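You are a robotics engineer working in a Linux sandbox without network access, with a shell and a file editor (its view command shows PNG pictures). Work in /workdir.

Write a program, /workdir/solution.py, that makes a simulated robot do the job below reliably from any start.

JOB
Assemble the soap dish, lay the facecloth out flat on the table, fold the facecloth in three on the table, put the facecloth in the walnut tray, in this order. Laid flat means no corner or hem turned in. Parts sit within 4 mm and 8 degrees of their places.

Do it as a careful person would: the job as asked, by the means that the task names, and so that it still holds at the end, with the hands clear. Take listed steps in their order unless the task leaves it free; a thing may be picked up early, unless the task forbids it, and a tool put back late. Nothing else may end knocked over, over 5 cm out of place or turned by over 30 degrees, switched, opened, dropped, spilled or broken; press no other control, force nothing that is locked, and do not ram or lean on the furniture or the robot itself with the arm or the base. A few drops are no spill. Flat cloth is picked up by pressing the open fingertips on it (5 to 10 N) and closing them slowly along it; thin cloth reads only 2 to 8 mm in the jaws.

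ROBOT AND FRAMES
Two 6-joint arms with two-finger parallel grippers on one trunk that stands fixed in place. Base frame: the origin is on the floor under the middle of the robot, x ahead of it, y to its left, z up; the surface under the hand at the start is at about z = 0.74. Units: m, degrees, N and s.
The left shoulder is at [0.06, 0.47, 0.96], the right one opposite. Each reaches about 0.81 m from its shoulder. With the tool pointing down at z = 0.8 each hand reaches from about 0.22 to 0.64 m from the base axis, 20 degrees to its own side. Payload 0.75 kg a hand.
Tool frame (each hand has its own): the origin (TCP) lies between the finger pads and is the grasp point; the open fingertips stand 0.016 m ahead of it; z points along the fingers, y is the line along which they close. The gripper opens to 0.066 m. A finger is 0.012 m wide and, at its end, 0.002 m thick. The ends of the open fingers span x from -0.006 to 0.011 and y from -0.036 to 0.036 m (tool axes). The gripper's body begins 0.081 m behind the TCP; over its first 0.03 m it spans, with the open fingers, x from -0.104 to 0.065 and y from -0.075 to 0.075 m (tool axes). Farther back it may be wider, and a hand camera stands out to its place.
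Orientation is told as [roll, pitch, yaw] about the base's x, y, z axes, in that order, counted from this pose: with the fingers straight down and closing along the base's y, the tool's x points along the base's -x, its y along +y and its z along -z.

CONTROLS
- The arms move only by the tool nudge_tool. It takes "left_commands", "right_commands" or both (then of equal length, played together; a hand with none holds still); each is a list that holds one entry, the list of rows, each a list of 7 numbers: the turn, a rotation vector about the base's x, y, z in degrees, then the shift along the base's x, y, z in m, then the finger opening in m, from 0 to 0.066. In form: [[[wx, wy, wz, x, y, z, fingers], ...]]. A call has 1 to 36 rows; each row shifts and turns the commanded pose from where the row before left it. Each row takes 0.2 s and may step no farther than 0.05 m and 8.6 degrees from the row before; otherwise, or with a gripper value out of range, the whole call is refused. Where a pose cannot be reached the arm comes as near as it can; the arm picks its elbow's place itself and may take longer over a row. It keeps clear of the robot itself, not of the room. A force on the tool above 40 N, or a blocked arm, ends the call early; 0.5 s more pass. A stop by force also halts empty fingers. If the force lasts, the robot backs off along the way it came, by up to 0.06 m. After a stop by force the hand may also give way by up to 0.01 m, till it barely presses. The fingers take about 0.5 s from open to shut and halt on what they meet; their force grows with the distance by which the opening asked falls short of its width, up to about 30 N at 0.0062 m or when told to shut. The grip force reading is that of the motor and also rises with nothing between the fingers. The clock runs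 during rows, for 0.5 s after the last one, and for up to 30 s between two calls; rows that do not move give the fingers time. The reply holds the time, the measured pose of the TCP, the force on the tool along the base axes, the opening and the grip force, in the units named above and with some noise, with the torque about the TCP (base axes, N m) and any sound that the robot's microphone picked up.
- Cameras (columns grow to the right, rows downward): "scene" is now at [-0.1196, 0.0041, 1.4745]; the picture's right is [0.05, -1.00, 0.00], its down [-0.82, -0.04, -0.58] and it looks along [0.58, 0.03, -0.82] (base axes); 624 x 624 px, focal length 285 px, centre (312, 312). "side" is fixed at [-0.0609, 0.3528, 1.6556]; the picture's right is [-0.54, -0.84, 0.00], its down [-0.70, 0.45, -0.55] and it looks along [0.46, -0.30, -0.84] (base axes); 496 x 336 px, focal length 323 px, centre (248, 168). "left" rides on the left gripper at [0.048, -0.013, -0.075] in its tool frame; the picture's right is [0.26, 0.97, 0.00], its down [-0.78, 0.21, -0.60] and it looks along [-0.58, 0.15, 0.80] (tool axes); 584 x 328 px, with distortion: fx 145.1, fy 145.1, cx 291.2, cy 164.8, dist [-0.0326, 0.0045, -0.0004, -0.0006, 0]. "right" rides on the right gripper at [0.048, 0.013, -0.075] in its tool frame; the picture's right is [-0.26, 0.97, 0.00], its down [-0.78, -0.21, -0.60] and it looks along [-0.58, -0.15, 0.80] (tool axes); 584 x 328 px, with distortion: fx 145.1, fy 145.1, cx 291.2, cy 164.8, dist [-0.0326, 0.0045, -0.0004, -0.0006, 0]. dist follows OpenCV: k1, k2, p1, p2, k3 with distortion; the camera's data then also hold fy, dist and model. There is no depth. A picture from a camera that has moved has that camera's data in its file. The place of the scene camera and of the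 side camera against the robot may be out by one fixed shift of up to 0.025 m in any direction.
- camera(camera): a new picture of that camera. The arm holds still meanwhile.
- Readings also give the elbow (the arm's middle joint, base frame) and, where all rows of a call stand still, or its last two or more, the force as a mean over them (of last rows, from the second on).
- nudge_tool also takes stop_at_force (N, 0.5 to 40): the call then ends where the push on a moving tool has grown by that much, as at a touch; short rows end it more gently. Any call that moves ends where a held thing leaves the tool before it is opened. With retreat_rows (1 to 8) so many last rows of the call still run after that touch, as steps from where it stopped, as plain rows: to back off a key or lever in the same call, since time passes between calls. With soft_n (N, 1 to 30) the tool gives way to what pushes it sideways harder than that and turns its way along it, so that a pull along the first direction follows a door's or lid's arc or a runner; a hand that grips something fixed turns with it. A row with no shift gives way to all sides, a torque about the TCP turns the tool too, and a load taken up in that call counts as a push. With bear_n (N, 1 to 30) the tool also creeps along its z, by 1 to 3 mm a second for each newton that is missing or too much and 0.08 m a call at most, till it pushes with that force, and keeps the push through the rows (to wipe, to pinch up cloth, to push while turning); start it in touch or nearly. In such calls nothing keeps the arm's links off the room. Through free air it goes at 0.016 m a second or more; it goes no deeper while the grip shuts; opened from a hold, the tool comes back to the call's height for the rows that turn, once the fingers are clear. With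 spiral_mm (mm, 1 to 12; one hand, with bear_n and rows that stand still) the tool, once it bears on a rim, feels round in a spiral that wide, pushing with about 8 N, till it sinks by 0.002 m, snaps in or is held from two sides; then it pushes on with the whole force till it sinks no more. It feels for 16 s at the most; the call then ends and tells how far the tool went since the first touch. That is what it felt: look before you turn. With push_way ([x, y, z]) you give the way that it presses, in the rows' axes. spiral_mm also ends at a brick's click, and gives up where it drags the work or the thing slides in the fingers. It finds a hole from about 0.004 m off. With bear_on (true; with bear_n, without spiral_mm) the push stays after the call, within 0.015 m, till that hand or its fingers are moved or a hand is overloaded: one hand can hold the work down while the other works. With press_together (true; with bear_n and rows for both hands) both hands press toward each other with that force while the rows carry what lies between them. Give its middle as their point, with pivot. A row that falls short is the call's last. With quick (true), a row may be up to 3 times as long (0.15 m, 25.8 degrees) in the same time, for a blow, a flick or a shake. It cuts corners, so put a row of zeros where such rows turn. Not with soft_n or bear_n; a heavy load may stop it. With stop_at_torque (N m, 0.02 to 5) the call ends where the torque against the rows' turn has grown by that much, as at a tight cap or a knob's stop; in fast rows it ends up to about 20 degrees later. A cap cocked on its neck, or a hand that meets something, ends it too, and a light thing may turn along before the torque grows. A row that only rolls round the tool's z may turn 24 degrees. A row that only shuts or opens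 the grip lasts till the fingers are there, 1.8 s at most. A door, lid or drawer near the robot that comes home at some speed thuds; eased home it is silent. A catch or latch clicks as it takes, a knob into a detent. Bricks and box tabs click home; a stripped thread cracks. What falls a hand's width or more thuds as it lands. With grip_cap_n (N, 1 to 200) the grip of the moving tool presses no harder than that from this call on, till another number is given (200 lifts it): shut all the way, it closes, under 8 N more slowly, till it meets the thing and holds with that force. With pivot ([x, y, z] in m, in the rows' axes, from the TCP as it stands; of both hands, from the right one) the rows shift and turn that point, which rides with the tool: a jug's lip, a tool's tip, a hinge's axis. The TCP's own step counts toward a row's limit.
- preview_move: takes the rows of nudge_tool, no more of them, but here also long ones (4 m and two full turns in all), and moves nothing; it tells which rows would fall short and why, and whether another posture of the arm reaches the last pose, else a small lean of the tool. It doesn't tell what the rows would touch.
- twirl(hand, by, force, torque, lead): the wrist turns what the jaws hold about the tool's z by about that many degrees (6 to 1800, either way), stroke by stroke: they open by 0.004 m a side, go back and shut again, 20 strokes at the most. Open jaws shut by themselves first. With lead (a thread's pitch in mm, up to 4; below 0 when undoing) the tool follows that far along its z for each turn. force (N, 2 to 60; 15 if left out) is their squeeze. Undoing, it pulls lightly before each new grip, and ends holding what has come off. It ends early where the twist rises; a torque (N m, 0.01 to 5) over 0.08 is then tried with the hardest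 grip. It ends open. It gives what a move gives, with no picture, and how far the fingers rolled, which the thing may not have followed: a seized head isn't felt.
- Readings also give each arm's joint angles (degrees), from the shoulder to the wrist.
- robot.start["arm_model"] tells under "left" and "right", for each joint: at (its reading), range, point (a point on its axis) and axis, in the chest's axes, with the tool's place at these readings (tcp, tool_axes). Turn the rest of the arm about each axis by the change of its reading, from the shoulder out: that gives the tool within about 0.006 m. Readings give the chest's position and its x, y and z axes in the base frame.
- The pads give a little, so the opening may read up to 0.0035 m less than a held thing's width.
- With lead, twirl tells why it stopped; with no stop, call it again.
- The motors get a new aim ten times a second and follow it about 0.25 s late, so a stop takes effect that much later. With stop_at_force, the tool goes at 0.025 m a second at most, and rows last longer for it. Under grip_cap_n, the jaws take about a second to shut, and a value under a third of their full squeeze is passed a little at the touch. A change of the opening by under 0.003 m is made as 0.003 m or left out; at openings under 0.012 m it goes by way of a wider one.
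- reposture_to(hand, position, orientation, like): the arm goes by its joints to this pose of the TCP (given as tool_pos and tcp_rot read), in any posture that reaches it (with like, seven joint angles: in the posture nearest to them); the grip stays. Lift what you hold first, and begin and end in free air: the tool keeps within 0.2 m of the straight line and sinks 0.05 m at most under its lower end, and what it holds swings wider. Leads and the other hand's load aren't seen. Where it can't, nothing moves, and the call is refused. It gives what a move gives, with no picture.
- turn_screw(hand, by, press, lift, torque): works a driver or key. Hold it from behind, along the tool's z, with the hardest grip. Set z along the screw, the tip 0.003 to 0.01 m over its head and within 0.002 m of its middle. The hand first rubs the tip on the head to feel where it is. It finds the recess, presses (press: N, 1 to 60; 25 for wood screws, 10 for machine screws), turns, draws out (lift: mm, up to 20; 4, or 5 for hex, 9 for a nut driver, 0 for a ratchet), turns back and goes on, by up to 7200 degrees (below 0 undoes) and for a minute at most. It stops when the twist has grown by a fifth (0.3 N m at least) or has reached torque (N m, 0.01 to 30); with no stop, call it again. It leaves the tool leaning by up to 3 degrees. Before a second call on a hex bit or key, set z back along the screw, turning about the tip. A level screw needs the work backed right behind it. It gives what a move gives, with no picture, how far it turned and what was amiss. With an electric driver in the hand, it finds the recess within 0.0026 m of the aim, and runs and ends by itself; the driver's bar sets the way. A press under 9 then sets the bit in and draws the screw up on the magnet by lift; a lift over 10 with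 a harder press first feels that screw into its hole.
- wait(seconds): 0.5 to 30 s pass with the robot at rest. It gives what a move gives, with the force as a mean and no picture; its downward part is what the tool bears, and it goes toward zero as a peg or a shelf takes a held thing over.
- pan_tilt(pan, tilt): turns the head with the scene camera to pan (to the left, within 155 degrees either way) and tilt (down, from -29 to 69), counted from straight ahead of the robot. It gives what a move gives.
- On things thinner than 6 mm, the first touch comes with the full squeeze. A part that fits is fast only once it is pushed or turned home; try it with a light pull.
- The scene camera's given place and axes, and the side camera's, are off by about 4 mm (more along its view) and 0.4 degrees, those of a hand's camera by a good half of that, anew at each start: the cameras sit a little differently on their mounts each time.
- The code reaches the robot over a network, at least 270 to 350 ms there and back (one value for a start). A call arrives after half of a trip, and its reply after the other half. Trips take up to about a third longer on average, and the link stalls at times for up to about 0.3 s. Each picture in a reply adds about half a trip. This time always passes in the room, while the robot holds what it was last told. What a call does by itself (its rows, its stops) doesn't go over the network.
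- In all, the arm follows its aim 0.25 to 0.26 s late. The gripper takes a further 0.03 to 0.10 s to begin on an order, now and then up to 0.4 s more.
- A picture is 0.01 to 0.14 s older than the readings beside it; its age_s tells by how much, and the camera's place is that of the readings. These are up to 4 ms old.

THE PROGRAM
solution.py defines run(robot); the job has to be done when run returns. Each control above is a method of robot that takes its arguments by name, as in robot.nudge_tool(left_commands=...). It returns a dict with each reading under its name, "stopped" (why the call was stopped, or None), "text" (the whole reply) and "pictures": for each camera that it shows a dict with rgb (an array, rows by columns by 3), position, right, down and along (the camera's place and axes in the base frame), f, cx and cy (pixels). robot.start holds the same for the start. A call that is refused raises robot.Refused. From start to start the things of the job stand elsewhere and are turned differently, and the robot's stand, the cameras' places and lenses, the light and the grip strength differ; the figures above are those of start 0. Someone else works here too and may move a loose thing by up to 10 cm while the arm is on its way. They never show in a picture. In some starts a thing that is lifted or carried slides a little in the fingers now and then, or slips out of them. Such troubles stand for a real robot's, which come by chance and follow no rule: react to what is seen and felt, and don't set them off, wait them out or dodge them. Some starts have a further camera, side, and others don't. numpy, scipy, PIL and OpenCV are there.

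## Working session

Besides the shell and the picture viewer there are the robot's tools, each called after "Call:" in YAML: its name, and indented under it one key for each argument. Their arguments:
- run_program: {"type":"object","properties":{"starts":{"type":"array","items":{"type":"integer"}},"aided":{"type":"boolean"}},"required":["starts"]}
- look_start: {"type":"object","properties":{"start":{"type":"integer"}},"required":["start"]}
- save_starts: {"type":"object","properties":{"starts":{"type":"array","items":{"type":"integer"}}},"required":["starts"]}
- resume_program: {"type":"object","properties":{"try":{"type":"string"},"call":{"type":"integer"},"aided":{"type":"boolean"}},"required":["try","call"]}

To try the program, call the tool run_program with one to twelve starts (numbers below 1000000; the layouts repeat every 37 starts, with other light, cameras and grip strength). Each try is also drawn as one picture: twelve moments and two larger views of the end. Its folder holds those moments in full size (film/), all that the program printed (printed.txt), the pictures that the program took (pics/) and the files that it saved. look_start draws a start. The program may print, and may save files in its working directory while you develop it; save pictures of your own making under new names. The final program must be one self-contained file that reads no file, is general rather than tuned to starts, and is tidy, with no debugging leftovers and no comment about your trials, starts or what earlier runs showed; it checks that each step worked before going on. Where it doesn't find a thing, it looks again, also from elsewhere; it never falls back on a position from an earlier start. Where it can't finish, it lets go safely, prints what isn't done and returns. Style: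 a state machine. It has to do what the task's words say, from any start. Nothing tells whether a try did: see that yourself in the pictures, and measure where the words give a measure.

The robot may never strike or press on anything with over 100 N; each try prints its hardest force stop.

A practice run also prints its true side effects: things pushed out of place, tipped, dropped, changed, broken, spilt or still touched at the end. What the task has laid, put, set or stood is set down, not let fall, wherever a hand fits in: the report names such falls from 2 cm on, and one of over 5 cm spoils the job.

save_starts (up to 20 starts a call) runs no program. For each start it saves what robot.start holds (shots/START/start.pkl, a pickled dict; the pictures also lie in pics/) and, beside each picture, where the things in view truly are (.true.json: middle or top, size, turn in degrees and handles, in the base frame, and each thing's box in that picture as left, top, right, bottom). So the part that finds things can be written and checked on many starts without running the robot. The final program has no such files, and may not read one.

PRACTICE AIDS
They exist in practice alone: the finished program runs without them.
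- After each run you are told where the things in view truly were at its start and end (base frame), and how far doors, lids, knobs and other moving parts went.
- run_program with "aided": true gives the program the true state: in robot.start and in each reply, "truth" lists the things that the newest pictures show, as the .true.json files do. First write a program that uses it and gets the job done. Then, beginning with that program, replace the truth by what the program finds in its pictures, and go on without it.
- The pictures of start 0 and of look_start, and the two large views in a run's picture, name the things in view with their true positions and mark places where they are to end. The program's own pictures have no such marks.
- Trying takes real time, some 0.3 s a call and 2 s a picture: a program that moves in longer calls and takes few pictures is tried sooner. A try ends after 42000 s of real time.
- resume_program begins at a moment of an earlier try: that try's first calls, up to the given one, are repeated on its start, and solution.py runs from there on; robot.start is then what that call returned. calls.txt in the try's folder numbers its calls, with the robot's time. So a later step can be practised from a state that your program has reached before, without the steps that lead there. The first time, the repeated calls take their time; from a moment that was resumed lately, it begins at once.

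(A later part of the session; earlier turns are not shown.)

Call:
run_program:
  starts: [101,98,109,110,118,120,121,123,124,125,126,127]
  aided: true

```text
start 101: the program ran to its end; ended at 425 s after 176 calls; force stops 0; side effects: none; picture: runs/046_start101/film.png
truly, at the start (base frame, m): china soap dish middle [0.257, 0.184, 0.755], turned 4.0 degrees; bamboo soap rack middle [0.25, 0.284, 0.756], turned 4.0 degrees; pink rose soap middle [0.243, 0.371, 0.758], turned 4.0 degrees; facecloth middle [0.517, 0.257, 0.76], its own corners [[0.614, 0.28, 0.756], [0.512, 0.312, 0.743], [0.532, 0.344, 0.766], [0.456, 0.144, 0.743]], 28% lying open; table top [0.538, -0.178, 0.74], turned 90.0 degrees; walnut tray top [0.4, -0.416, 0.746], turned 66.0 degrees; grey soap tray middle [0.251, 0.272, 0.746], turned -86.0 degrees; walnut tray middle [0.4, -0.416, 0.753], turned -114.0 degrees
truly, at the end (base frame, m): china soap dish middle [0.258, 0.18, 0.755], turned 4.0 degrees; bamboo soap rack middle [0.257, 0.18, 0.762], turned 4.0 degrees; pink rose soap middle [0.257, 0.179, 0.785], turned 4.0 degrees; facecloth middle [0.399, -0.42, 0.755], its own corners [[0.54, -0.442, 0.755], [0.289, -0.325, 0.757], [0.249, -0.413, 0.757], [0.497, -0.53, 0.758]], 36% lying open; table top [0.538, -0.178, 0.74], turned 90.0 degrees; walnut tray top [0.4, -0.416, 0.746], turned 66.0 degrees; walnut tray middle [0.4, -0.416, 0.753], turned -114.0 degrees
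explore p0 c14 
assemble p8 c46  put rack
assemble p17 c75  put soap
assemble p25 c79 
flatten p26 c90 open 0.28 a0.29 box 0.225 0.178 fill 0.66 drag left
flatten p28 c104 open 0.75 a0.71 [306 170 315 251] d0.4 spread LOST LOST
flatten p31 c117 open 0.5 a0.45 box 0.328 0.196 fill 0.62 spread
flatten p34 c130 open 0.35 a0.30 box 0.288 0.171 fill 0.55 spread
flatten p37 c132 open 1.0 a1.00 [323 278 331 271] d0.6
fold_near p38 c143 
fold_far p40 c156 open 0.68 a0.67 [213 277 223 282] d0.8
put_away p43 c170 open 0.34 a0.34 box 0.281 0.117 fill 0.92
check p46 c172 open 0.36 a0.37 box 0.296 0.123 fill 0.92 in -0.025
assemble p47 c176

start 98: the program ran to its end; ended at 371 s after 162 calls; force stops 0; side effects: none; picture: runs/046_start98/film.png
truly, at the start (base frame, m): china soap dish middle [0.283, 0.199, 0.755], turned -3.0 degrees; bamboo soap rack middle [0.289, 0.299, 0.756], turned -3.0 degrees; pink rose soap middle [0.294, 0.387, 0.758], turned -3.0 degrees; facecloth middle [0.562, 0.26, 0.757], its own corners [[0.681, 0.263, 0.745], [0.567, 0.303, 0.742], [0.571, 0.33, 0.762], [0.496, 0.126, 0.744]], 35% lying open; table top [0.588, -0.178, 0.74], turned 90.0 degrees; walnut tray top [0.431, -0.372, 0.746], turned 102.0 degrees; grey soap tray middle [0.288, 0.287, 0.746], turned -93.0 degrees; walnut tray middle [0.431, -0.372, 0.753], turned -78.0 degrees
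truly, at the end (base frame, m): china soap dish middle [0.283, 0.196, 0.755], turned -3.0 degrees; bamboo soap rack middle [0.282, 0.196, 0.762], turned -3.0 degrees; pink rose soap middle [0.283, 0.195, 0.785], turned -3.0 degrees; facecloth middle [0.443, -0.354, 0.758], its own corners [[0.582, -0.398, 0.774], [0.308, -0.403, 0.772], [0.3, -0.319, 0.757], [0.576, -0.313, 0.77]], 33% lying open; table top [0.588, -0.178, 0.74], turned 90.0 degrees; walnut tray top [0.431, -0.372, 0.746], turned 102.0 degrees
explore p0 c14 
assemble p8 c46  put rack
assemble p17 c87  put soap
assemble p29 c91 
flatten p30 c102 open 0.35 a0.37 box 0.245 0.182 fill 0.75 drag left
flatten p32 c116 open 0.98 a0.98 [320 266 320 274] d0.1 spread
flatten p35 c118 open 1.0 a1.02 [328 277 325 276] d0.1
fold_near p36 c129 
fold_far p38 c142 open 0.68 a0.67 [217 276 202 287] d0.7
put_away p41 c156 open 0.35 a0.36 box 0.289 0.119 fill 0.93
check p44 c158 open 0.33 a0.37 box 0.307 0.119 fill 0.90 in 0.004
assemble p45 c162

start 109: the program ran to its end; ended at 448 s after 179 calls; force stops 0; side effects: none; picture: runs/046_start109/film.png
truly, at the start (base frame, m): china soap dish middle [0.289, 0.205, 0.755], turned -2.0 degrees; bamboo soap rack middle [0.3, 0.311, 0.756], turned 7.0 degrees; pink rose soap middle [0.306, 0.4, 0.758], turned -8.0 degrees; facecloth middle [0.505, 0.297, 0.758], its own corners [[0.616, 0.278, 0.744], [0.516, 0.345, 0.743], [0.511, 0.346, 0.759], [0.409, 0.171, 0.743]], 35% lying open; table top [0.588, -0.129, 0.74], turned 90.0 degrees; walnut tray top [0.415, -0.338, 0.746], turned 83.0 degrees; grey soap tray middle [0.293, 0.293, 0.746], turned -92.0 degrees; walnut tray middle [0.415, -0.338, 0.753], turned -97.0 degrees
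truly, at the end (base frame, m): china soap dish middle [0.289, 0.202, 0.755], turned -2.0 degrees; bamboo soap rack middle [0.289, 0.201, 0.762], turned -2.0 degrees; pink rose soap middle [0.29, 0.2, 0.785], turned -2.0 degrees; facecloth middle [0.417, -0.331, 0.757], its own corners [[0.269, -0.362, 0.759], [0.536, -0.404, 0.76], [0.555, -0.314, 0.768], [0.281, -0.278, 0.76]], 34% lying open; table top [0.588, -0.129, 0.74], turned 90.0 degrees; walnut tray top [0.415, -0.338, 0.746], turned 83.0 degrees
explore p0 c14 
assemble p8 c46  put rack
assemble p17 c75  put soap
assemble p25 c79 
flatten p26 c90 open 0.35 a0.38 box 0.258 0.182 fill 0.73 drag left
flatten p28 c96 open 0.66 a0.62 [276 149 314 244] d1.2 spread NOPINCH
flatten p30 c109 open 0.66 a0.62 [277 149 314 244] d1.3 spread
flatten p33 c120 open 1.0 a1.00 [273 327 277 321] d0.3 drag left
flatten p35 c133 open 0.99 a0.99 [269 314 278 331] d0.7 spread
flatten p38 c135 open 1.0 a1.01 [334 274 323 264] d1.3
fold_near p39 c146 
fold_far p41 c159 open 0.66 a0.66 [204 276 203 286] d0.4
put_away p44 c173 open 0.33 a0.35 box 0.284 0.117 fill 0.94
check p47 c175 open 0.34 a0.36 box 0.305 0.118 fill 0.90 in -0.015
assemble p48 c179

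start 110: the program ran to its end; ended at 467 s after 185 calls; force stops 0; side effects: none; picture: runs/046_start110/film.png
truly, at the start (base frame, m): china soap dish middle [0.316, 0.133, 0.755], turned 2.0 degrees; bamboo soap rack middle [0.312, 0.233, 0.756], turned 2.0 degrees; pink rose soap middle [0.329, 0.307, 0.758], turned 173.0 degrees; facecloth middle [0.533, 0.188, 0.757], its own corners [[0.643, 0.182, 0.763], [0.55, 0.234, 0.743], [0.548, 0.276, 0.758], [0.451, 0.066, 0.743]], 35% lying open; table top [0.588, -0.229, 0.74], turned 90.0 degrees; walnut tray top [0.399, -0.416, 0.746], turned 99.0 degrees; grey soap tray middle [0.313, 0.221, 0.746], turned -88.0 degrees; walnut tray middle [0.399, -0.416, 0.753], turned -81.0 degrees
truly, at the end (base frame, m): china soap dish middle [0.316, 0.13, 0.755], turned 2.0 degrees; bamboo soap rack middle [0.315, 0.129, 0.762], turned 2.0 degrees; pink rose soap middle [0.315, 0.127, 0.785], turned -178.0 degrees; facecloth middle [0.397, -0.409, 0.757], its own corners [[0.26, -0.414, 0.761], [0.531, -0.371, 0.773], [0.537, -0.452, 0.751], [0.264, -0.486, 0.749]], 35% lying open; table top [0.588, -0.229, 0.74], turned 90.0 degrees; walnut tray top [0.399, -0.416, 0.746], turned 99.0 degrees; walnut tray middle [0.399, -0.416, 0.753], turned -81.0 degrees
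explore p0 c14 
assemble p8 c46  put rack
assemble p17 c87  put soap
assemble p29 c91 
flatten p30 c102 open 0.35 a0.38 box 0.246 0.196 fill 0.71 drag left
flatten p32 c113 open 0.7 a0.66 [310 150 316 224] d2.2 drag right
flatten p34 c126 open 0.72 a0.74 [170 247 286 321] d2.6 spread
flatten p37 c139 open 0.99 a1.01 [271 326 278 321] d0.3 spread
flatten p40 c141 open 1.0 a1.01 [325 279 331 269] d0.3
fold_near p41 c152 
fold_far p43 c165 open 0.67 a0.67 [209 278 212 286] d0.2
put_away p46 c179 open 0.34 a0.38 box 0.294 0.124 fill 0.92
check p49 c181 open 0.35 a0.35 box 0.303 0.116 fill 0.90 in -0.017
assemble p50 c185

start 118: the program ran to its end; ended at 418 s after 168 calls; force stops 0; side effects: none; picture: runs/046_start118/film.png
truly, at the start (base frame, m): china soap dish middle [0.324, 0.19, 0.755], turned 0.0 degrees; bamboo soap rack middle [0.324, 0.29, 0.756], turned 0.0 degrees; pink rose soap middle [0.329, 0.388, 0.758], turned 10.0 degrees; facecloth middle [0.581, 0.227, 0.757], its own corners [[0.691, 0.201, 0.745], [0.6, 0.27, 0.743], [0.564, 0.357, 0.776], [0.473, 0.11, 0.743]], 37% lying open; table top [0.588, -0.178, 0.74], turned 90.0 degrees; walnut tray top [0.409, -0.364, 0.746], turned 92.0 degrees; grey soap tray middle [0.324, 0.278, 0.746], turned -90.0 degrees; walnut tray middle [0.409, -0.364, 0.753], turned -88.0 degrees
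truly, at the end (base frame, m): china soap dish middle [0.324, 0.187, 0.755], turned 1.0 degrees; bamboo soap rack middle [0.324, 0.188, 0.762], turned 1.0 degrees; pink rose soap middle [0.324, 0.186, 0.785], turned 0.0 degrees; facecloth middle [0.411, -0.364, 0.754], its own corners [[0.546, -0.32, 0.755], [0.271, -0.332, 0.755], [0.266, -0.424, 0.756], [0.542, -0.42, 0.75]], 37% lying open; table top [0.588, -0.178, 0.74], turned 90.0 degrees; walnut tray top [0.409, -0.364, 0.746], turned 92.0 degrees
explore p0 c14 
assemble p8 c46  put rack
assemble p17 c75  put soap
assemble p25 c79 
flatten p26 c90 open 0.37 a0.39 box 0.256 0.211 fill 0.65 drag left
flatten p28 c96 open 0.77 a0.70 [275 182 319 259] d0.4 spread NOPINCH
flatten p30 c109 open 0.77 a0.70 [274 183 319 259] d0.5 spread
flatten p33 c122 open 0.99 a0.99 [310 275 317 273] d1.7 spread
flatten p36 c124 open 1.0 a1.02 [326 276 330 275] d0.3
fold_near p37 c135 
fold_far p39 c148 open 0.69 a0.68 [213 274 220 286] d0.4
put_away p42 c162 open 0.35 a0.34 box 0.285 0.115 fill 0.94
check p45 c164 open 0.37 a0.38 box 0.301 0.125 fill 0.90 in -0.022
assemble p46 c168

start 120: the program ran to its end; ended at 489 s after 195 calls; force stops 0; side effects: none; picture: runs/046_start120/film.png
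truly, at the start (base frame, m): china soap dish middle [0.308, 0.2, 0.755], turned 5.0 degrees; bamboo soap rack middle [0.299, 0.299, 0.756], turned 5.0 degrees; pink rose soap middle [0.292, 0.387, 0.758], turned 5.0 degrees; facecloth middle [0.532, 0.285, 0.758], its own corners [[0.641, 0.263, 0.743], [0.541, 0.331, 0.743], [0.549, 0.347, 0.762], [0.436, 0.159, 0.744]], 35% lying open; table top [0.588, -0.128, 0.74], turned 90.0 degrees; walnut tray top [0.382, -0.323, 0.746], turned 95.0 degrees; grey soap tray middle [0.3, 0.287, 0.746], turned -85.0 degrees; walnut tray middle [0.382, -0.323, 0.753], turned -85.0 degrees
truly, at the end (base frame, m): china soap dish middle [0.308, 0.196, 0.755], turned 5.0 degrees; bamboo soap rack middle [0.308, 0.195, 0.762], turned 5.0 degrees; pink rose soap middle [0.308, 0.195, 0.785], turned 4.0 degrees; facecloth middle [0.38, -0.329, 0.755], its own corners [[0.517, -0.278, 0.754], [0.239, -0.298, 0.759], [0.241, -0.392, 0.765], [0.517, -0.377, 0.761]], 36% lying open; table top [0.588, -0.128, 0.74], turned 90.0 degrees; walnut tray top [0.382, -0.323, 0.746], turned 95.0 degrees
explore p0 c14 
assemble p8 c46  put rack
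assemble p17 c75  put soap
assemble p25 c79 
flatten p26 c90 open 0.35 a0.39 box 0.256 0.193 fill 0.70 drag left
flatten p28 c101 open 0.71 a0.67 [312 151 320 240] d1.1 drag left
flatten p30 c112 open 0.91 a0.89 box 0.330 0.274 fill 0.88 drag right
flatten p32 c123 open 0.82 a0.83 [282 298 270 236] d5.4 drag right
flatten p34 c136 open 0.83 a0.83 [223 277 320 274] d1.2 spread
flatten p37 c149 open 0.86 a0.87 [229 278 323 281] d1.5 spread
flatten p40 c151 open 1.0 a1.03 [328 279 328 278] d0.3
fold_near p41 c162 
fold_far p43 c175 open 0.68 a0.69 [214 279 224 284] d0.1
put_away p46 c189 open 0.34 a0.35 box 0.284 0.120 fill 0.93
check p49 c191 open 0.36 a0.38 box 0.294 0.123 fill 0.95 in -0.023
assemble p50 c195

start 121: the program ran to its end; ended at 421 s after 188 calls; force stops 0; side effects: none; picture: runs/046_start121/film.png
truly, at the start (base frame, m): china soap dish middle [0.311, 0.252, 0.755], turned -3.0 degrees; bamboo soap rack middle [0.315, 0.352, 0.756], turned -3.0 degrees; pink rose soap middle [0.319, 0.44, 0.758], turned -3.0 degrees; facecloth middle [0.543, 0.315, 0.757], its own corners [[0.633, 0.241, 0.743], [0.566, 0.35, 0.743], [0.601, 0.373, 0.763], [0.461, 0.221, 0.743]], 34% lying open; table top [0.588, -0.129, 0.74], turned 90.0 degrees; walnut tray top [0.439, -0.351, 0.746], turned 80.0 degrees; grey soap tray middle [0.315, 0.34, 0.746], turned -93.0 degrees; walnut tray middle [0.439, -0.351, 0.753], turned -100.0 degrees
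truly, at the end (base frame, m): china soap dish middle [0.311, 0.25, 0.755], turned -2.0 degrees; bamboo soap rack middle [0.312, 0.25, 0.762], turned -2.0 degrees; pink rose soap middle [0.312, 0.25, 0.785], turned -2.0 degrees; facecloth middle [0.438, -0.357, 0.755], its own corners [[0.581, -0.348, 0.755], [0.312, -0.286, 0.756], [0.29, -0.383, 0.765], [0.558, -0.441, 0.767]], 36% lying open; table top [0.588, -0.129, 0.74], turned 90.0 degrees; walnut tray top [0.439, -0.351, 0.746], turned 80.0 degrees
explore p0 c14 
assemble p8 c61  put rack
assemble p22 c90  put soap
assemble p30 c94 
flatten p31 c105 open 0.34 a0.36 box 0.217 0.215 fill 0.68 drag left
flatten p33 c116 open 0.69 a0.69 [234 176 328 273] d4.3 drag left
flatten p35 c129 open 0.78 a0.79 [237 229 319 270] d1.3 spread
flatten p38 c142 open 0.86 a0.85 [236 278 314 280] d3.1 spread
flatten p41 c144 open 1.0 a1.01 [326 278 319 275] d0.2
fold_near p42 c155 
fold_far p44 c168 open 0.69 a0.67 [207 276 218 284] d0.1
put_away p47 c182 open 0.35 a0.35 box 0.283 0.120 fill 0.92
check p50 c184 open 0.36 a0.39 box 0.299 0.127 fill 0.93 in -0.019
assemble p51 c188

start 123: the program ran to its end; ended at 458 s after 175 calls; force stops 0; side effects: none; picture: runs/046_start123/film.png
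truly, at the start (base frame, m): china soap dish middle [0.285, 0.244, 0.755], turned -5.0 degrees; bamboo soap rack middle [0.293, 0.344, 0.756], turned -5.0 degrees; pink rose soap middle [0.301, 0.432, 0.758], turned -5.0 degrees; facecloth middle [0.553, 0.288, 0.757], its own corners [[0.646, 0.232, 0.746], [0.578, 0.329, 0.743], [0.599, 0.366, 0.759], [0.474, 0.187, 0.743]], 36% lying open; table top [0.588, -0.128, 0.74], turned 90.0 degrees; walnut tray top [0.427, -0.375, 0.746], turned 99.0 degrees; grey soap tray middle [0.292, 0.332, 0.746], turned -95.0 degrees; walnut tray middle [0.427, -0.375, 0.753], turned -81.0 degrees
truly, at the end (base frame, m): china soap dish middle [0.285, 0.241, 0.755], turned -4.0 degrees; bamboo soap rack middle [0.284, 0.242, 0.762], turned -4.0 degrees; pink rose soap middle [0.284, 0.242, 0.785], turned -5.0 degrees; facecloth middle [0.424, -0.36, 0.759], its own corners [[0.56, -0.416, 0.749], [0.287, -0.414, 0.77], [0.283, -0.339, 0.775], [0.555, -0.338, 0.768]], 34% lying open; table top [0.588, -0.128, 0.74], turned 90.0 degrees; walnut tray top [0.427, -0.375, 0.746], turned 99.0 degrees
explore p0 c14 
assemble p8 c46  put rack
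assemble p17 c75  put soap
assemble p25 c79 
flatten p26 c90 open 0.36 a0.38 box 0.229 0.209 fill 0.71 drag left
flatten p28 c103 open 0.74 a0.73 box 0.331 0.274 fill 0.72 spread
flatten p31 c116 open 0.89 a0.89 [252 277 319 281] d1.7 spread
flatten p34 c129 open 0.93 a0.97 [311 285 322 274] d0.6 spread
flatten p37 c131 open 0.96 a0.99 [318 287 321 273] d0.8
fold_near p38 c142 
fold_far p40 c155 open 0.67 a0.68 [219 278 207 285] d0.1
put_away p43 c169 open 0.34 a0.36 box 0.288 0.122 fill 0.91
check p46 c171 open 0.34 a0.35 box 0.303 0.114 fill 0.91 in -0.016
assemble p47 c175

start 124: the program ran to its end; ended at 421 s after 173 calls; force stops 0; side effects: none; picture: runs/046_start124/film.png
truly, at the start (base frame, m): china soap dish middle [0.295, 0.114, 0.755], turned 5.0 degrees; bamboo soap rack middle [0.287, 0.214, 0.756], turned 5.0 degrees; pink rose soap middle [0.279, 0.302, 0.758], turned 5.0 degrees; facecloth middle [0.582, 0.212, 0.757], its own corners [[0.692, 0.181, 0.747], [0.6, 0.258, 0.743], [0.561, 0.345, 0.768], [0.486, 0.093, 0.744]], 36% lying open; table top [0.588, -0.229, 0.74], turned 90.0 degrees; walnut tray top [0.424, -0.421, 0.746], turned 89.0 degrees; grey soap tray middle [0.287, 0.202, 0.746], turned -85.0 degrees; walnut tray middle [0.424, -0.421, 0.753], turned -91.0 degrees
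truly, at the end (base frame, m): china soap dish middle [0.295, 0.115, 0.755], turned 5.0 degrees; bamboo soap rack middle [0.295, 0.114, 0.762], turned 5.0 degrees; pink rose soap middle [0.295, 0.114, 0.785], turned 5.0 degrees; facecloth middle [0.425, -0.403, 0.758], its own corners [[0.559, -0.394, 0.772], [0.288, -0.362, 0.772], [0.281, -0.449, 0.754], [0.552, -0.472, 0.749]], 34% lying open; table top [0.588, -0.229, 0.74], turned 90.0 degrees; walnut tray top [0.424, -0.421, 0.746], turned 89.0 degrees; walnut tray middle [0.424, -0.421, 0.753], turned -91.0 degrees
explore p0 c14 
assemble p8 c46  put rack
assemble p17 c75  put soap
assemble p25 c79 
flatten p26 c90 open 0.36 a0.38 box 0.242 0.218 fill 0.65 drag left
flatten p28 c101 open 0.78 a0.74 [313 179 319 262] d2.6 drag right
flatten p30 c114 open 0.68 a0.68 box 0.292 0.284 fill 0.73 spread
flatten p33 c127 open 0.78 a0.77 [232 278 274 272] d0.3 spread
flatten p36 c129 open 1.0 a1.02 [326 280 330 275] d0.2
fold_near p37 c140 
fold_far p39 c153 open 0.68 a0.68 [217 279 209 285] d0.2
put_away p42 c167 open 0.35 a0.37 box 0.287 0.123 fill 0.93
check p45 c169 open 0.34 a0.35 box 0.309 0.117 fill 0.88 in -0.009
assemble p46 c173

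start 125: the program ran to its end; ended at 389 s after 172 calls; force stops 0; side effects: none; picture: runs/046_start125/film.png
truly, at the start (base frame, m): china soap dish middle [0.291, 0.114, 0.755], turned -5.0 degrees; bamboo soap rack middle [0.3, 0.214, 0.756], turned -5.0 degrees; pink rose soap middle [0.326, 0.307, 0.758], turned 7.0 degrees; facecloth middle [0.533, 0.204, 0.757], its own corners [[0.655, 0.192, 0.743], [0.536, 0.243, 0.743], [0.547, 0.284, 0.759], [0.506, 0.071, 0.743]], 34% lying open; table top [0.588, -0.229, 0.74], turned 90.0 degrees; walnut tray top [0.42, -0.433, 0.746], turned 96.0 degrees; grey soap tray middle [0.299, 0.202, 0.746], turned -95.0 degrees
truly, at the end (base frame, m): china soap dish middle [0.291, 0.111, 0.755], turned -5.0 degrees; bamboo soap rack middle [0.291, 0.11, 0.762], turned -5.0 degrees; pink rose soap middle [0.29, 0.109, 0.785], turned -5.0 degrees; facecloth middle [0.417, -0.433, 0.755], its own corners [[0.547, -0.374, 0.758], [0.272, -0.408, 0.755], [0.287, -0.51, 0.76], [0.557, -0.465, 0.773]], 36% lying open; table top [0.588, -0.229, 0.74], turned 90.0 degrees; walnut tray top [0.42, -0.433, 0.746], turned 96.0 degrees; walnut tray middle [0.42, -0.433, 0.753], turned -84.0 degrees
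explore p0 c14 
assemble p8 c46  put rack
assemble p17 c87  put soap
assemble p29 c91 
flatten p30 c102 open 0.34 a0.35 box 0.226 0.203 fill 0.69 drag left
flatten p32 c113 open 0.78 a0.78 box 0.309 0.289 fill 0.78 drag right
flatten p34 c126 open 0.85 a0.85 [235 267 317 280] d2.5 spread
flatten p37 c128 open 1.0 a1.02 [329 278 327 274] d0.1
fold_near p38 c139 
fold_far p40 c152 open 0.69 a0.69 [214 276 217 284] d0.1
put_away p43 c166 open 0.34 a0.36 box 0.288 0.119 fill 0.93
check p46 c168 open 0.36 a0.40 box 0.294 0.131 fill 0.93 in -0.023
assemble p47 c172

start 126: the program ran to its end; ended at 437 s after 191 calls; force stops 0; side effects: none; picture: runs/046_start126/film.png
truly, at the start (base frame, m): china soap dish middle [0.313, 0.167, 0.755], turned -3.0 degrees; bamboo soap rack middle [0.318, 0.267, 0.756], turned -3.0 degrees; pink rose soap middle [0.292, 0.364, 0.758], turned -3.0 degrees; facecloth middle [0.504, 0.31, 0.758], its own corners [[0.614, 0.284, 0.746], [0.521, 0.359, 0.743], [0.519, 0.373, 0.759], [0.408, 0.185, 0.744]], 35% lying open; table top [0.588, -0.178, 0.74], turned 90.0 degrees; walnut tray top [0.407, -0.371, 0.746], turned 75.0 degrees; grey soap tray middle [0.318, 0.255, 0.746], turned -93.0 degrees; walnut tray middle [0.407, -0.371, 0.753], turned -105.0 degrees
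truly, at the end (base frame, m): china soap dish middle [0.313, 0.164, 0.755], turned -3.0 degrees; bamboo soap rack middle [0.31, 0.164, 0.762], turned -2.0 degrees; pink rose soap middle [0.311, 0.164, 0.785], turned -3.0 degrees; facecloth middle [0.411, -0.374, 0.755], its own corners [[0.524, -0.457, 0.769], [0.262, -0.374, 0.774], [0.291, -0.292, 0.755], [0.553, -0.371, 0.76]], 35% lying open; table top [0.588, -0.178, 0.74], turned 90.0 degrees; walnut tray top [0.407, -0.371, 0.746], turned 75.0 degrees
explore p0 c14 
assemble p8 c61  put rack
assemble p22 c90  put soap
assemble p30 c94 
flatten p31 c105 open 0.35 a0.39 box 0.253 0.186 fill 0.74 drag left
flatten p33 c118 open 0.67 a0.66 box 0.291 0.283 fill 0.72 spread
flatten p36 c132 open 0.97 a0.99 [272 331 254 317] d1.4 spread LOST
flatten p39 c145 open 0.66 a0.65 box 0.300 0.280 fill 0.70 spread
flatten p42 c147 open 1.0 a1.02 [327 277 328 275] d0.4
fold_near p43 c158 
fold_far p45 c171 open 0.68 a0.68 [221 277 215 282] d0.1
put_away p48 c185 open 0.35 a0.35 box 0.282 0.119 fill 0.94
check p51 c187 open 0.35 a0.37 box 0.300 0.117 fill 0.95 in -0.014
assemble p52 c191

start 127: the program ran to its end; ended at 380 s after 161 calls; force stops 0; side effects: none; picture: runs/046_start127/film.png
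truly, at the start (base frame, m): china soap dish middle [0.303, 0.21, 0.755], turned -2.0 degrees; bamboo soap rack middle [0.305, 0.31, 0.756], turned -2.0 degrees; pink rose soap middle [0.308, 0.398, 0.758], turned -2.0 degrees; facecloth middle [0.531, 0.329, 0.757], its own corners [[0.639, 0.297, 0.743], [0.552, 0.369, 0.743], [0.558, 0.416, 0.757], [0.437, 0.221, 0.743]], 34% lying open; table top [0.588, -0.129, 0.74], turned 90.0 degrees; walnut tray top [0.415, -0.364, 0.746], turned 97.0 degrees; grey soap tray middle [0.305, 0.298, 0.746], turned -92.0 degrees; walnut tray middle [0.415, -0.364, 0.753], turned -83.0 degrees
truly, at the end (base frame, m): china soap dish middle [0.303, 0.207, 0.755], turned -1.0 degrees; bamboo soap rack middle [0.303, 0.207, 0.762], turned -1.0 degrees; pink rose soap middle [0.303, 0.207, 0.785], turned -1.0 degrees; facecloth middle [0.418, -0.355, 0.755], its own corners [[0.551, -0.396, 0.768], [0.276, -0.402, 0.765], [0.277, -0.324, 0.758], [0.552, -0.304, 0.758]], 35% lying open; table top [0.588, -0.129, 0.74], turned 90.0 degrees; walnut tray top [0.415, -0.364, 0.746], turned 97.0 degrees
explore p0 c14 
assemble p8 c46  put rack
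assemble p17 c87  put soap
assemble p29 c91 
flatten p30 c102 open 0.34 a0.37 box 0.237 0.191 fill 0.73 drag left
flatten p32 c115 open 0.88 a0.88 box 0.328 0.282 fill 0.85 spread
flatten p35 c117 open 1.0 a1.01 [324 276 322 277] d0.1
fold_near p36 c128 
fold_far p38 c141 open 0.67 a0.66 [205 277 201 286] d0.2
put_away p41 c155 open 0.36 a0.38 box 0.286 0.125 fill 0.94
check p44 c157 open 0.35 a0.36 box 0.295 0.121 fill 0.90 in -0.021
assemble p45 c161
```

```bash
cd /workdir && cat dev/t_end.py && cat dev/sheet.py && python3 dev/t_end.py runs/046_start* 2>&1 | tail -3; ls runs/046_start123 | head -80
```

```text
import sys,glob; sys.path.insert(0,'/workdir/dev')
from t_out import *
ims=[]; W=300; pat=sys.argv[2] if len(sys.argv)>2 else '*scene_check'
for f in files(sys.argv[1],pat):
    p=pickle.load(open(f,'rb')); v=view_of(p); t=p['things']['walnut tray']
    plan=Plan(t.foot,0.2,0.4/480,t.yaw); px=plan.pixels(v,0.758).astype(np.float32)
    im=np.clip(cv2.remap(v.rgb,px[...,0],px[...,1],cv2.INTER_CUBIC),0,255).astype(np.uint8)[::-1,::-1].copy(); n=len(im)-1
    for i,q in enumerate(p['truth'].get('facecloth',{}).get('own_corners',[])):
        r,k=n-plan.cells(v.on_level(v.pixels(np.array(q)),0.758)[0]); cv2.circle(im,(int(k),int(r)),4,(255,255,0),1); cv2.putText(im,'%d'%((q[2]-.746)*1000),(int(k)+5,int(r)-5),0,0.4,(255,255,0),1)
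    im=im[:480,115:365].copy()
    cv2.putText(im,f.split('/')[-2].split('start')[-1]+' '+f.split('/')[-1][1:4],(5,15),0,0.45,(0,0,0),1); ims.append(im)
cols=min(7,len(ims))
while len(ims)%cols: ims.append(np.zeros_like(ims[0]))
cv2.imwrite('/workdir/view/s.png',np.vstack([np.hstack(ims[i:i+cols]) for i in range(0,len(ims),cols)])[:,:,::-1]); print(len(ims))
import sys,glob,pickle,cv2,numpy as np
sys.path.insert(0,'/workdir/dev'); from util import project
run=sys.argv[1]; pat=sys.argv[2] if len(sys.argv)>2 else '*'
cols=int(sys.argv[3]) if len(sys.argv)>3 else 4
if run=='last': run=sorted(glob.glob('/workdir/runs/*'))[-1].split('/')[-1][:3]
ds=[d for r in run.split(",") for d in sorted(glob.glob(f"/workdir/runs/{r}" + ("" if "_" in r else "*")))]
fs=[f for d in ds for f in sorted({f for q in pat.split(',') for f in glob.glob(f'{d}/p{q}.pkl')})]
W=1500//cols if cols>2 else 600; H=int(W*0.7)
ims=[]
for f in fs:
    p=pickle.load(open(f,'rb')); im=p['rgb']
    if p['cam']=='scene':
        c=p['truth'].get('facecloth'); u,v=project(p,c['centre'] if c else [0.47,0.0,0.82]).astype(int); k=p['f']/285; w=int(110*k); h=int(77*k); u=np.clip(u,w,624-w); v=np.clip(v,h,624-h)
        im=im[v-h:v+h,u-w:u+w]
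    elif p['cam']!='side': im=im[:,58:526]
    im=cv2.resize(im,(W,H),interpolation=cv2.INTER_CUBIC)
    cv2.putText(im,f.split('/')[-2].split('start')[-1]+' '+f.split('/')[-1][1:-4],(5,15),0,0.45,(255,255,0),1); ims.append(im)
while len(ims)%cols: ims.append(np.zeros_like(ims[0]))
cv2.imwrite('/workdir/view/s.png',np.vstack([np.hstack(ims[i:i+cols]) for i in range(0,len(ims),cols)])[:,:,::-1])
print(ds,len(fs))
    while len(ims)%cols: ims.append(np.zeros_like(ims[0]))
          ~~~~~~~~^~~~~
ZeroDivisionError: integer modulo by zero
calls.txt
film
film.png
log.txt
p000_scene_explore.pkl
p001_left_explore.pkl
p002_right_explore.pkl
p003_left_explore.pkl
p004_right_explore.pkl
p005_left_explore.pkl
p006_right_explore.pkl
p007_scene_explore.pkl
p008_left_assemble.pkl
p009_left_assemble.pkl
p010_left_assemble.pkl
p011_left_assemble.pkl
p012_left_assemble.pkl
p013_left_assemble.pkl
p014_left_assemble.pkl
p015_left_assemble.pkl
p016_left_assemble.pkl
p017_left_assemble.pkl
p018_left_assemble.pkl
p019_left_assemble.pkl
p020_left_assemble.pkl
p021_left_assemble.pkl
p022_left_assemble.pkl
p023_left_assemble.pkl
p024_left_assemble.pkl
p025_left_assemble.pkl
p026_scene_flatten.pkl
p027_left_flatten.pkl
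p028_scene_flatten.pkl
p029_left_flatten.pkl
p030_right_flatten.pkl
p031_scene_flatten.pkl
p032_left_flatten.pkl
p033_right_flatten.pkl
p034_scene_flatten.pkl
p035_left_flatten.pkl
p036_right_flatten.pkl
p037_scene_flatten.pkl
p038_left_fold_near.pkl
p039_right_fold_near.pkl
p040_scene_fold_far.pkl
p041_left_fold_far.pkl
p042_right_fold_far.pkl
p043_scene_put_away.pkl
p044_right_put_away.pkl
p045_scene_put_away.pkl
p046_scene_check.pkl
p047_left_assemble.pkl
pics
printed.txt
solution.py
```

```bash
cd /workdir && python3 dev/t_end.py 046 2>&1 | tail -3; cp view/s.png view/a.png; python3 dev/sheet.py 046_start123 '034*,037*,038*,039*,040*,043*' 2
```

```text
14
['/workdir/runs/046_start123'] 6
```

View /workdir/view/a.png

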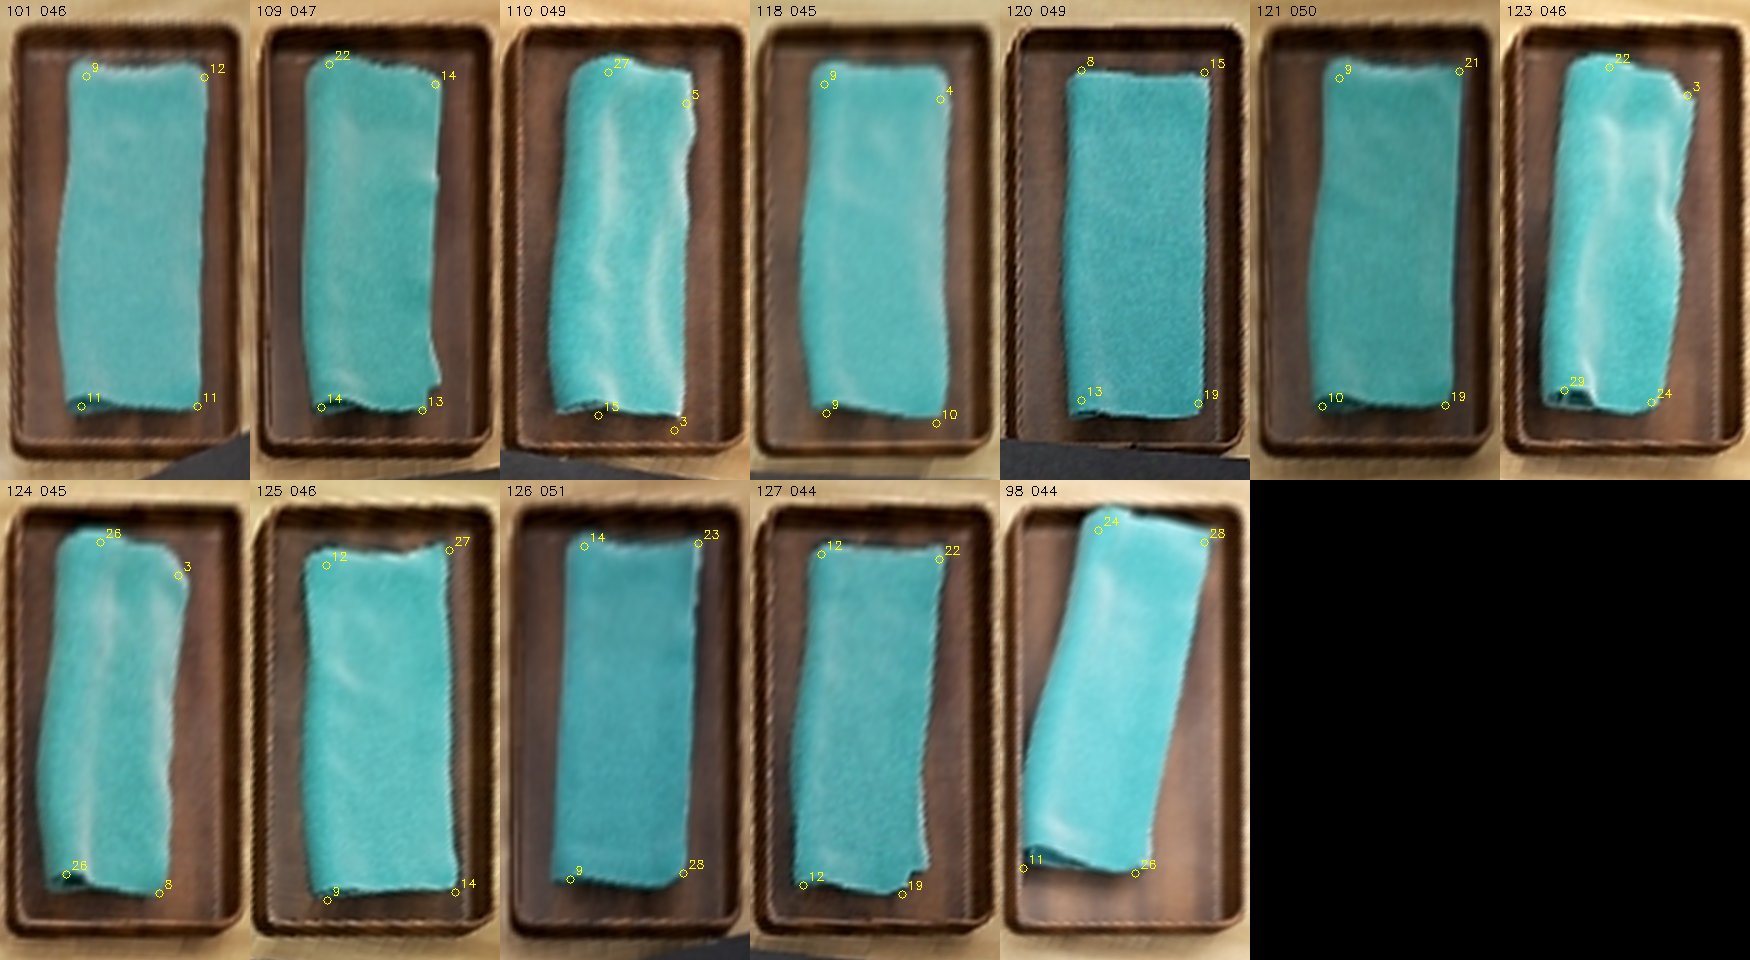

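View /workdir/view/s.png

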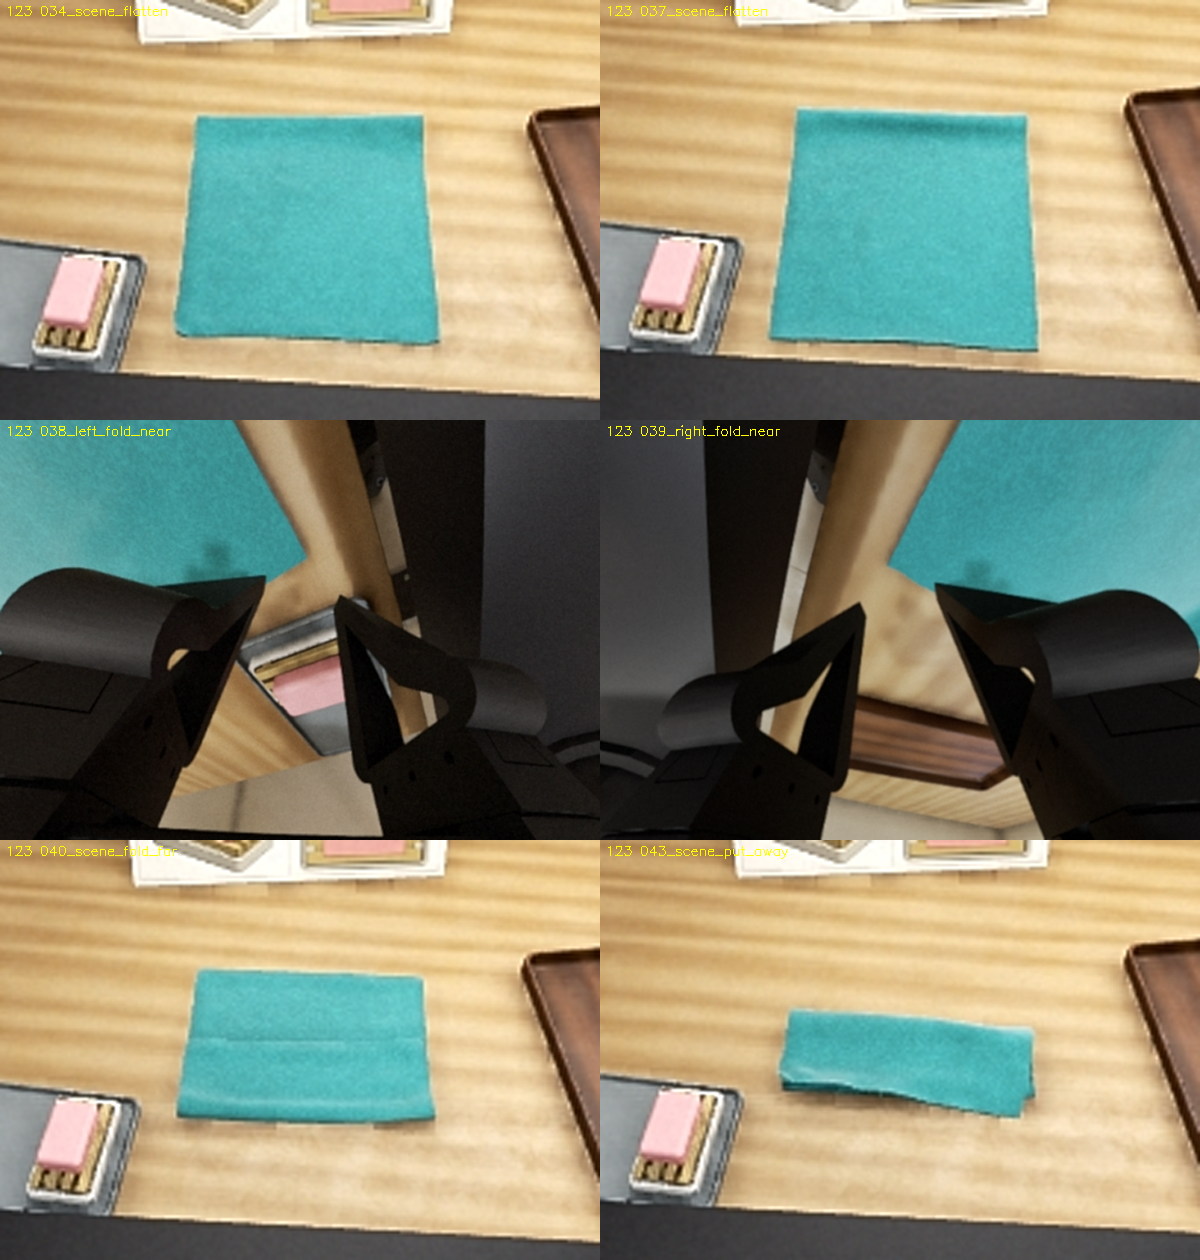

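```bash
cd /workdir && grep -n "open" runs/046_start123/log.txt; echo; sed -n '/== put_away/,$p' runs/046_start98/log.txt; python3 dev/sheet.py 046_start98 '036*,038*,041*,042*,043*,044*' 2
```

```text
36:   open 0.36 a0.38 box 0.229 0.209 fill 0.71 [[0.646, 0.232, 0.746], [0.578, 0.329, 0.743], [0.599, 0.366, 0.759], [0.474, 0.187, 0.743]]
42:flatten p26 c90 open 0.36 a0.38 box 0.229 0.209 fill 0.71 drag left
44:   open 0.74 a0.73 box 0.331 0.274 fill 0.72 [[0.563, 0.011, 0.743], [0.568, 0.186, 0.744], [0.388, 0.118, 0.751], [0.28, -0.124, 0.753]]
52:flatten p28 c103 open 0.74 a0.73 box 0.331 0.274 fill 0.72 spread
54:   open 0.89 a0.89 [252 277 319 281] d1.7 [[0.574, -0.05, 0.743], [0.497, 0.216, 0.744], [0.322, 0.125, 0.751], [0.266, -0.139, 0.756]]
62:flatten p31 c116 open 0.89 a0.89 [252 277 319 281] d1.7 spread
64:   open 0.93 a0.97 [311 285 322 274] d0.6 [[0.27, -0.132, 0.749], [0.264, 0.14, 0.75], [0.539, 0.151, 0.743], [0.569, -0.126, 0.744]]
72:flatten p34 c129 open 0.93 a0.97 [311 285 322 274] d0.6 spread
74:   open 0.96 a0.99 [318 287 321 273] d0.8 [[0.552, -0.133, 0.743], [0.532, 0.142, 0.744], [0.238, 0.141, 0.744], [0.24, -0.132, 0.747]]
75:flatten p37 c131 open 0.96 a0.99 [318 287 321 273] d0.8
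85:   open 0.67 a0.68 [219 278 207 285] d0.1 [[0.555, -0.134, 0.743], [0.554, 0.143, 0.743], [0.442, 0.142, 0.749], [0.454, -0.127, 0.749]]
92:fold_far p40 c155 open 0.67 a0.68 [219 278 207 285] d0.1
94:   open 0.34 a0.36 box 0.288 0.122 fill 0.91 [[0.34, -0.118, 0.743], [0.366, 0.145, 0.768], [0.456, 0.143, 0.754], [0.424, -0.127, 0.766]]
101:put_away p43 c169 open 0.34 a0.36 box 0.288 0.122 fill 0.91
103:   open 0.34 a0.35 box 0.303 0.114 fill 0.91 in -0.016 [[0.56, -0.416, 0.749], [0.287, -0.414, 0.77], [0.283, -0.339, 0.775], [0.555, -0.338, 0.768]]
104:check p46 c171 open 0.34 a0.35 box 0.303 0.114 fill 0.91 in -0.016

== put_away pic 41 call 142 t 310.3
   open 0.35 a0.36 box 0.289 0.119 fill 0.93 [[0.434, -0.195, 0.762], [0.377, 0.069, 0.768], [0.464, 0.095, 0.749], [0.512, -0.172, 0.765]]
      seen right [-0.003  0.006]
      off [0.002 0.002 0.01 ] [13]
      held [0.0129]
      carried None [0.0114] [0.013 0.01  0.005]
      carried None [0.0078] [-0.004  0.     0.02 ]
      carried None [0.0078] [-0.004 -0.002 -0.007]
put_away p41 c156 open 0.35 a0.36 box 0.289 0.119 fill 0.93
== check pic 44 call 156 t 353.8
   open 0.33 a0.37 box 0.307 0.119 fill 0.90 in 0.004 [[0.582, -0.398, 0.774], [0.308, -0.403, 0.772], [0.3, -0.319, 0.757], [0.576, -0.313, 0.77]]
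check p44 c158 open 0.33 a0.37 box 0.307 0.119 fill 0.90 in 0.004
== assemble pic 45 call 158 t 359.0
      soap [288.4 193.6 771.3] yaw -3.5 tilt 0.0 quality 1.00
      rack [288.  194.7 751.2] yaw -3.3 tilt 0.0 quality 1.00
      dish round rack [288.1 195.1 745.4] yaw -3.4 quality 0.78
assemble p45 c162 
['/workdir/runs/046_start98'] 6
```

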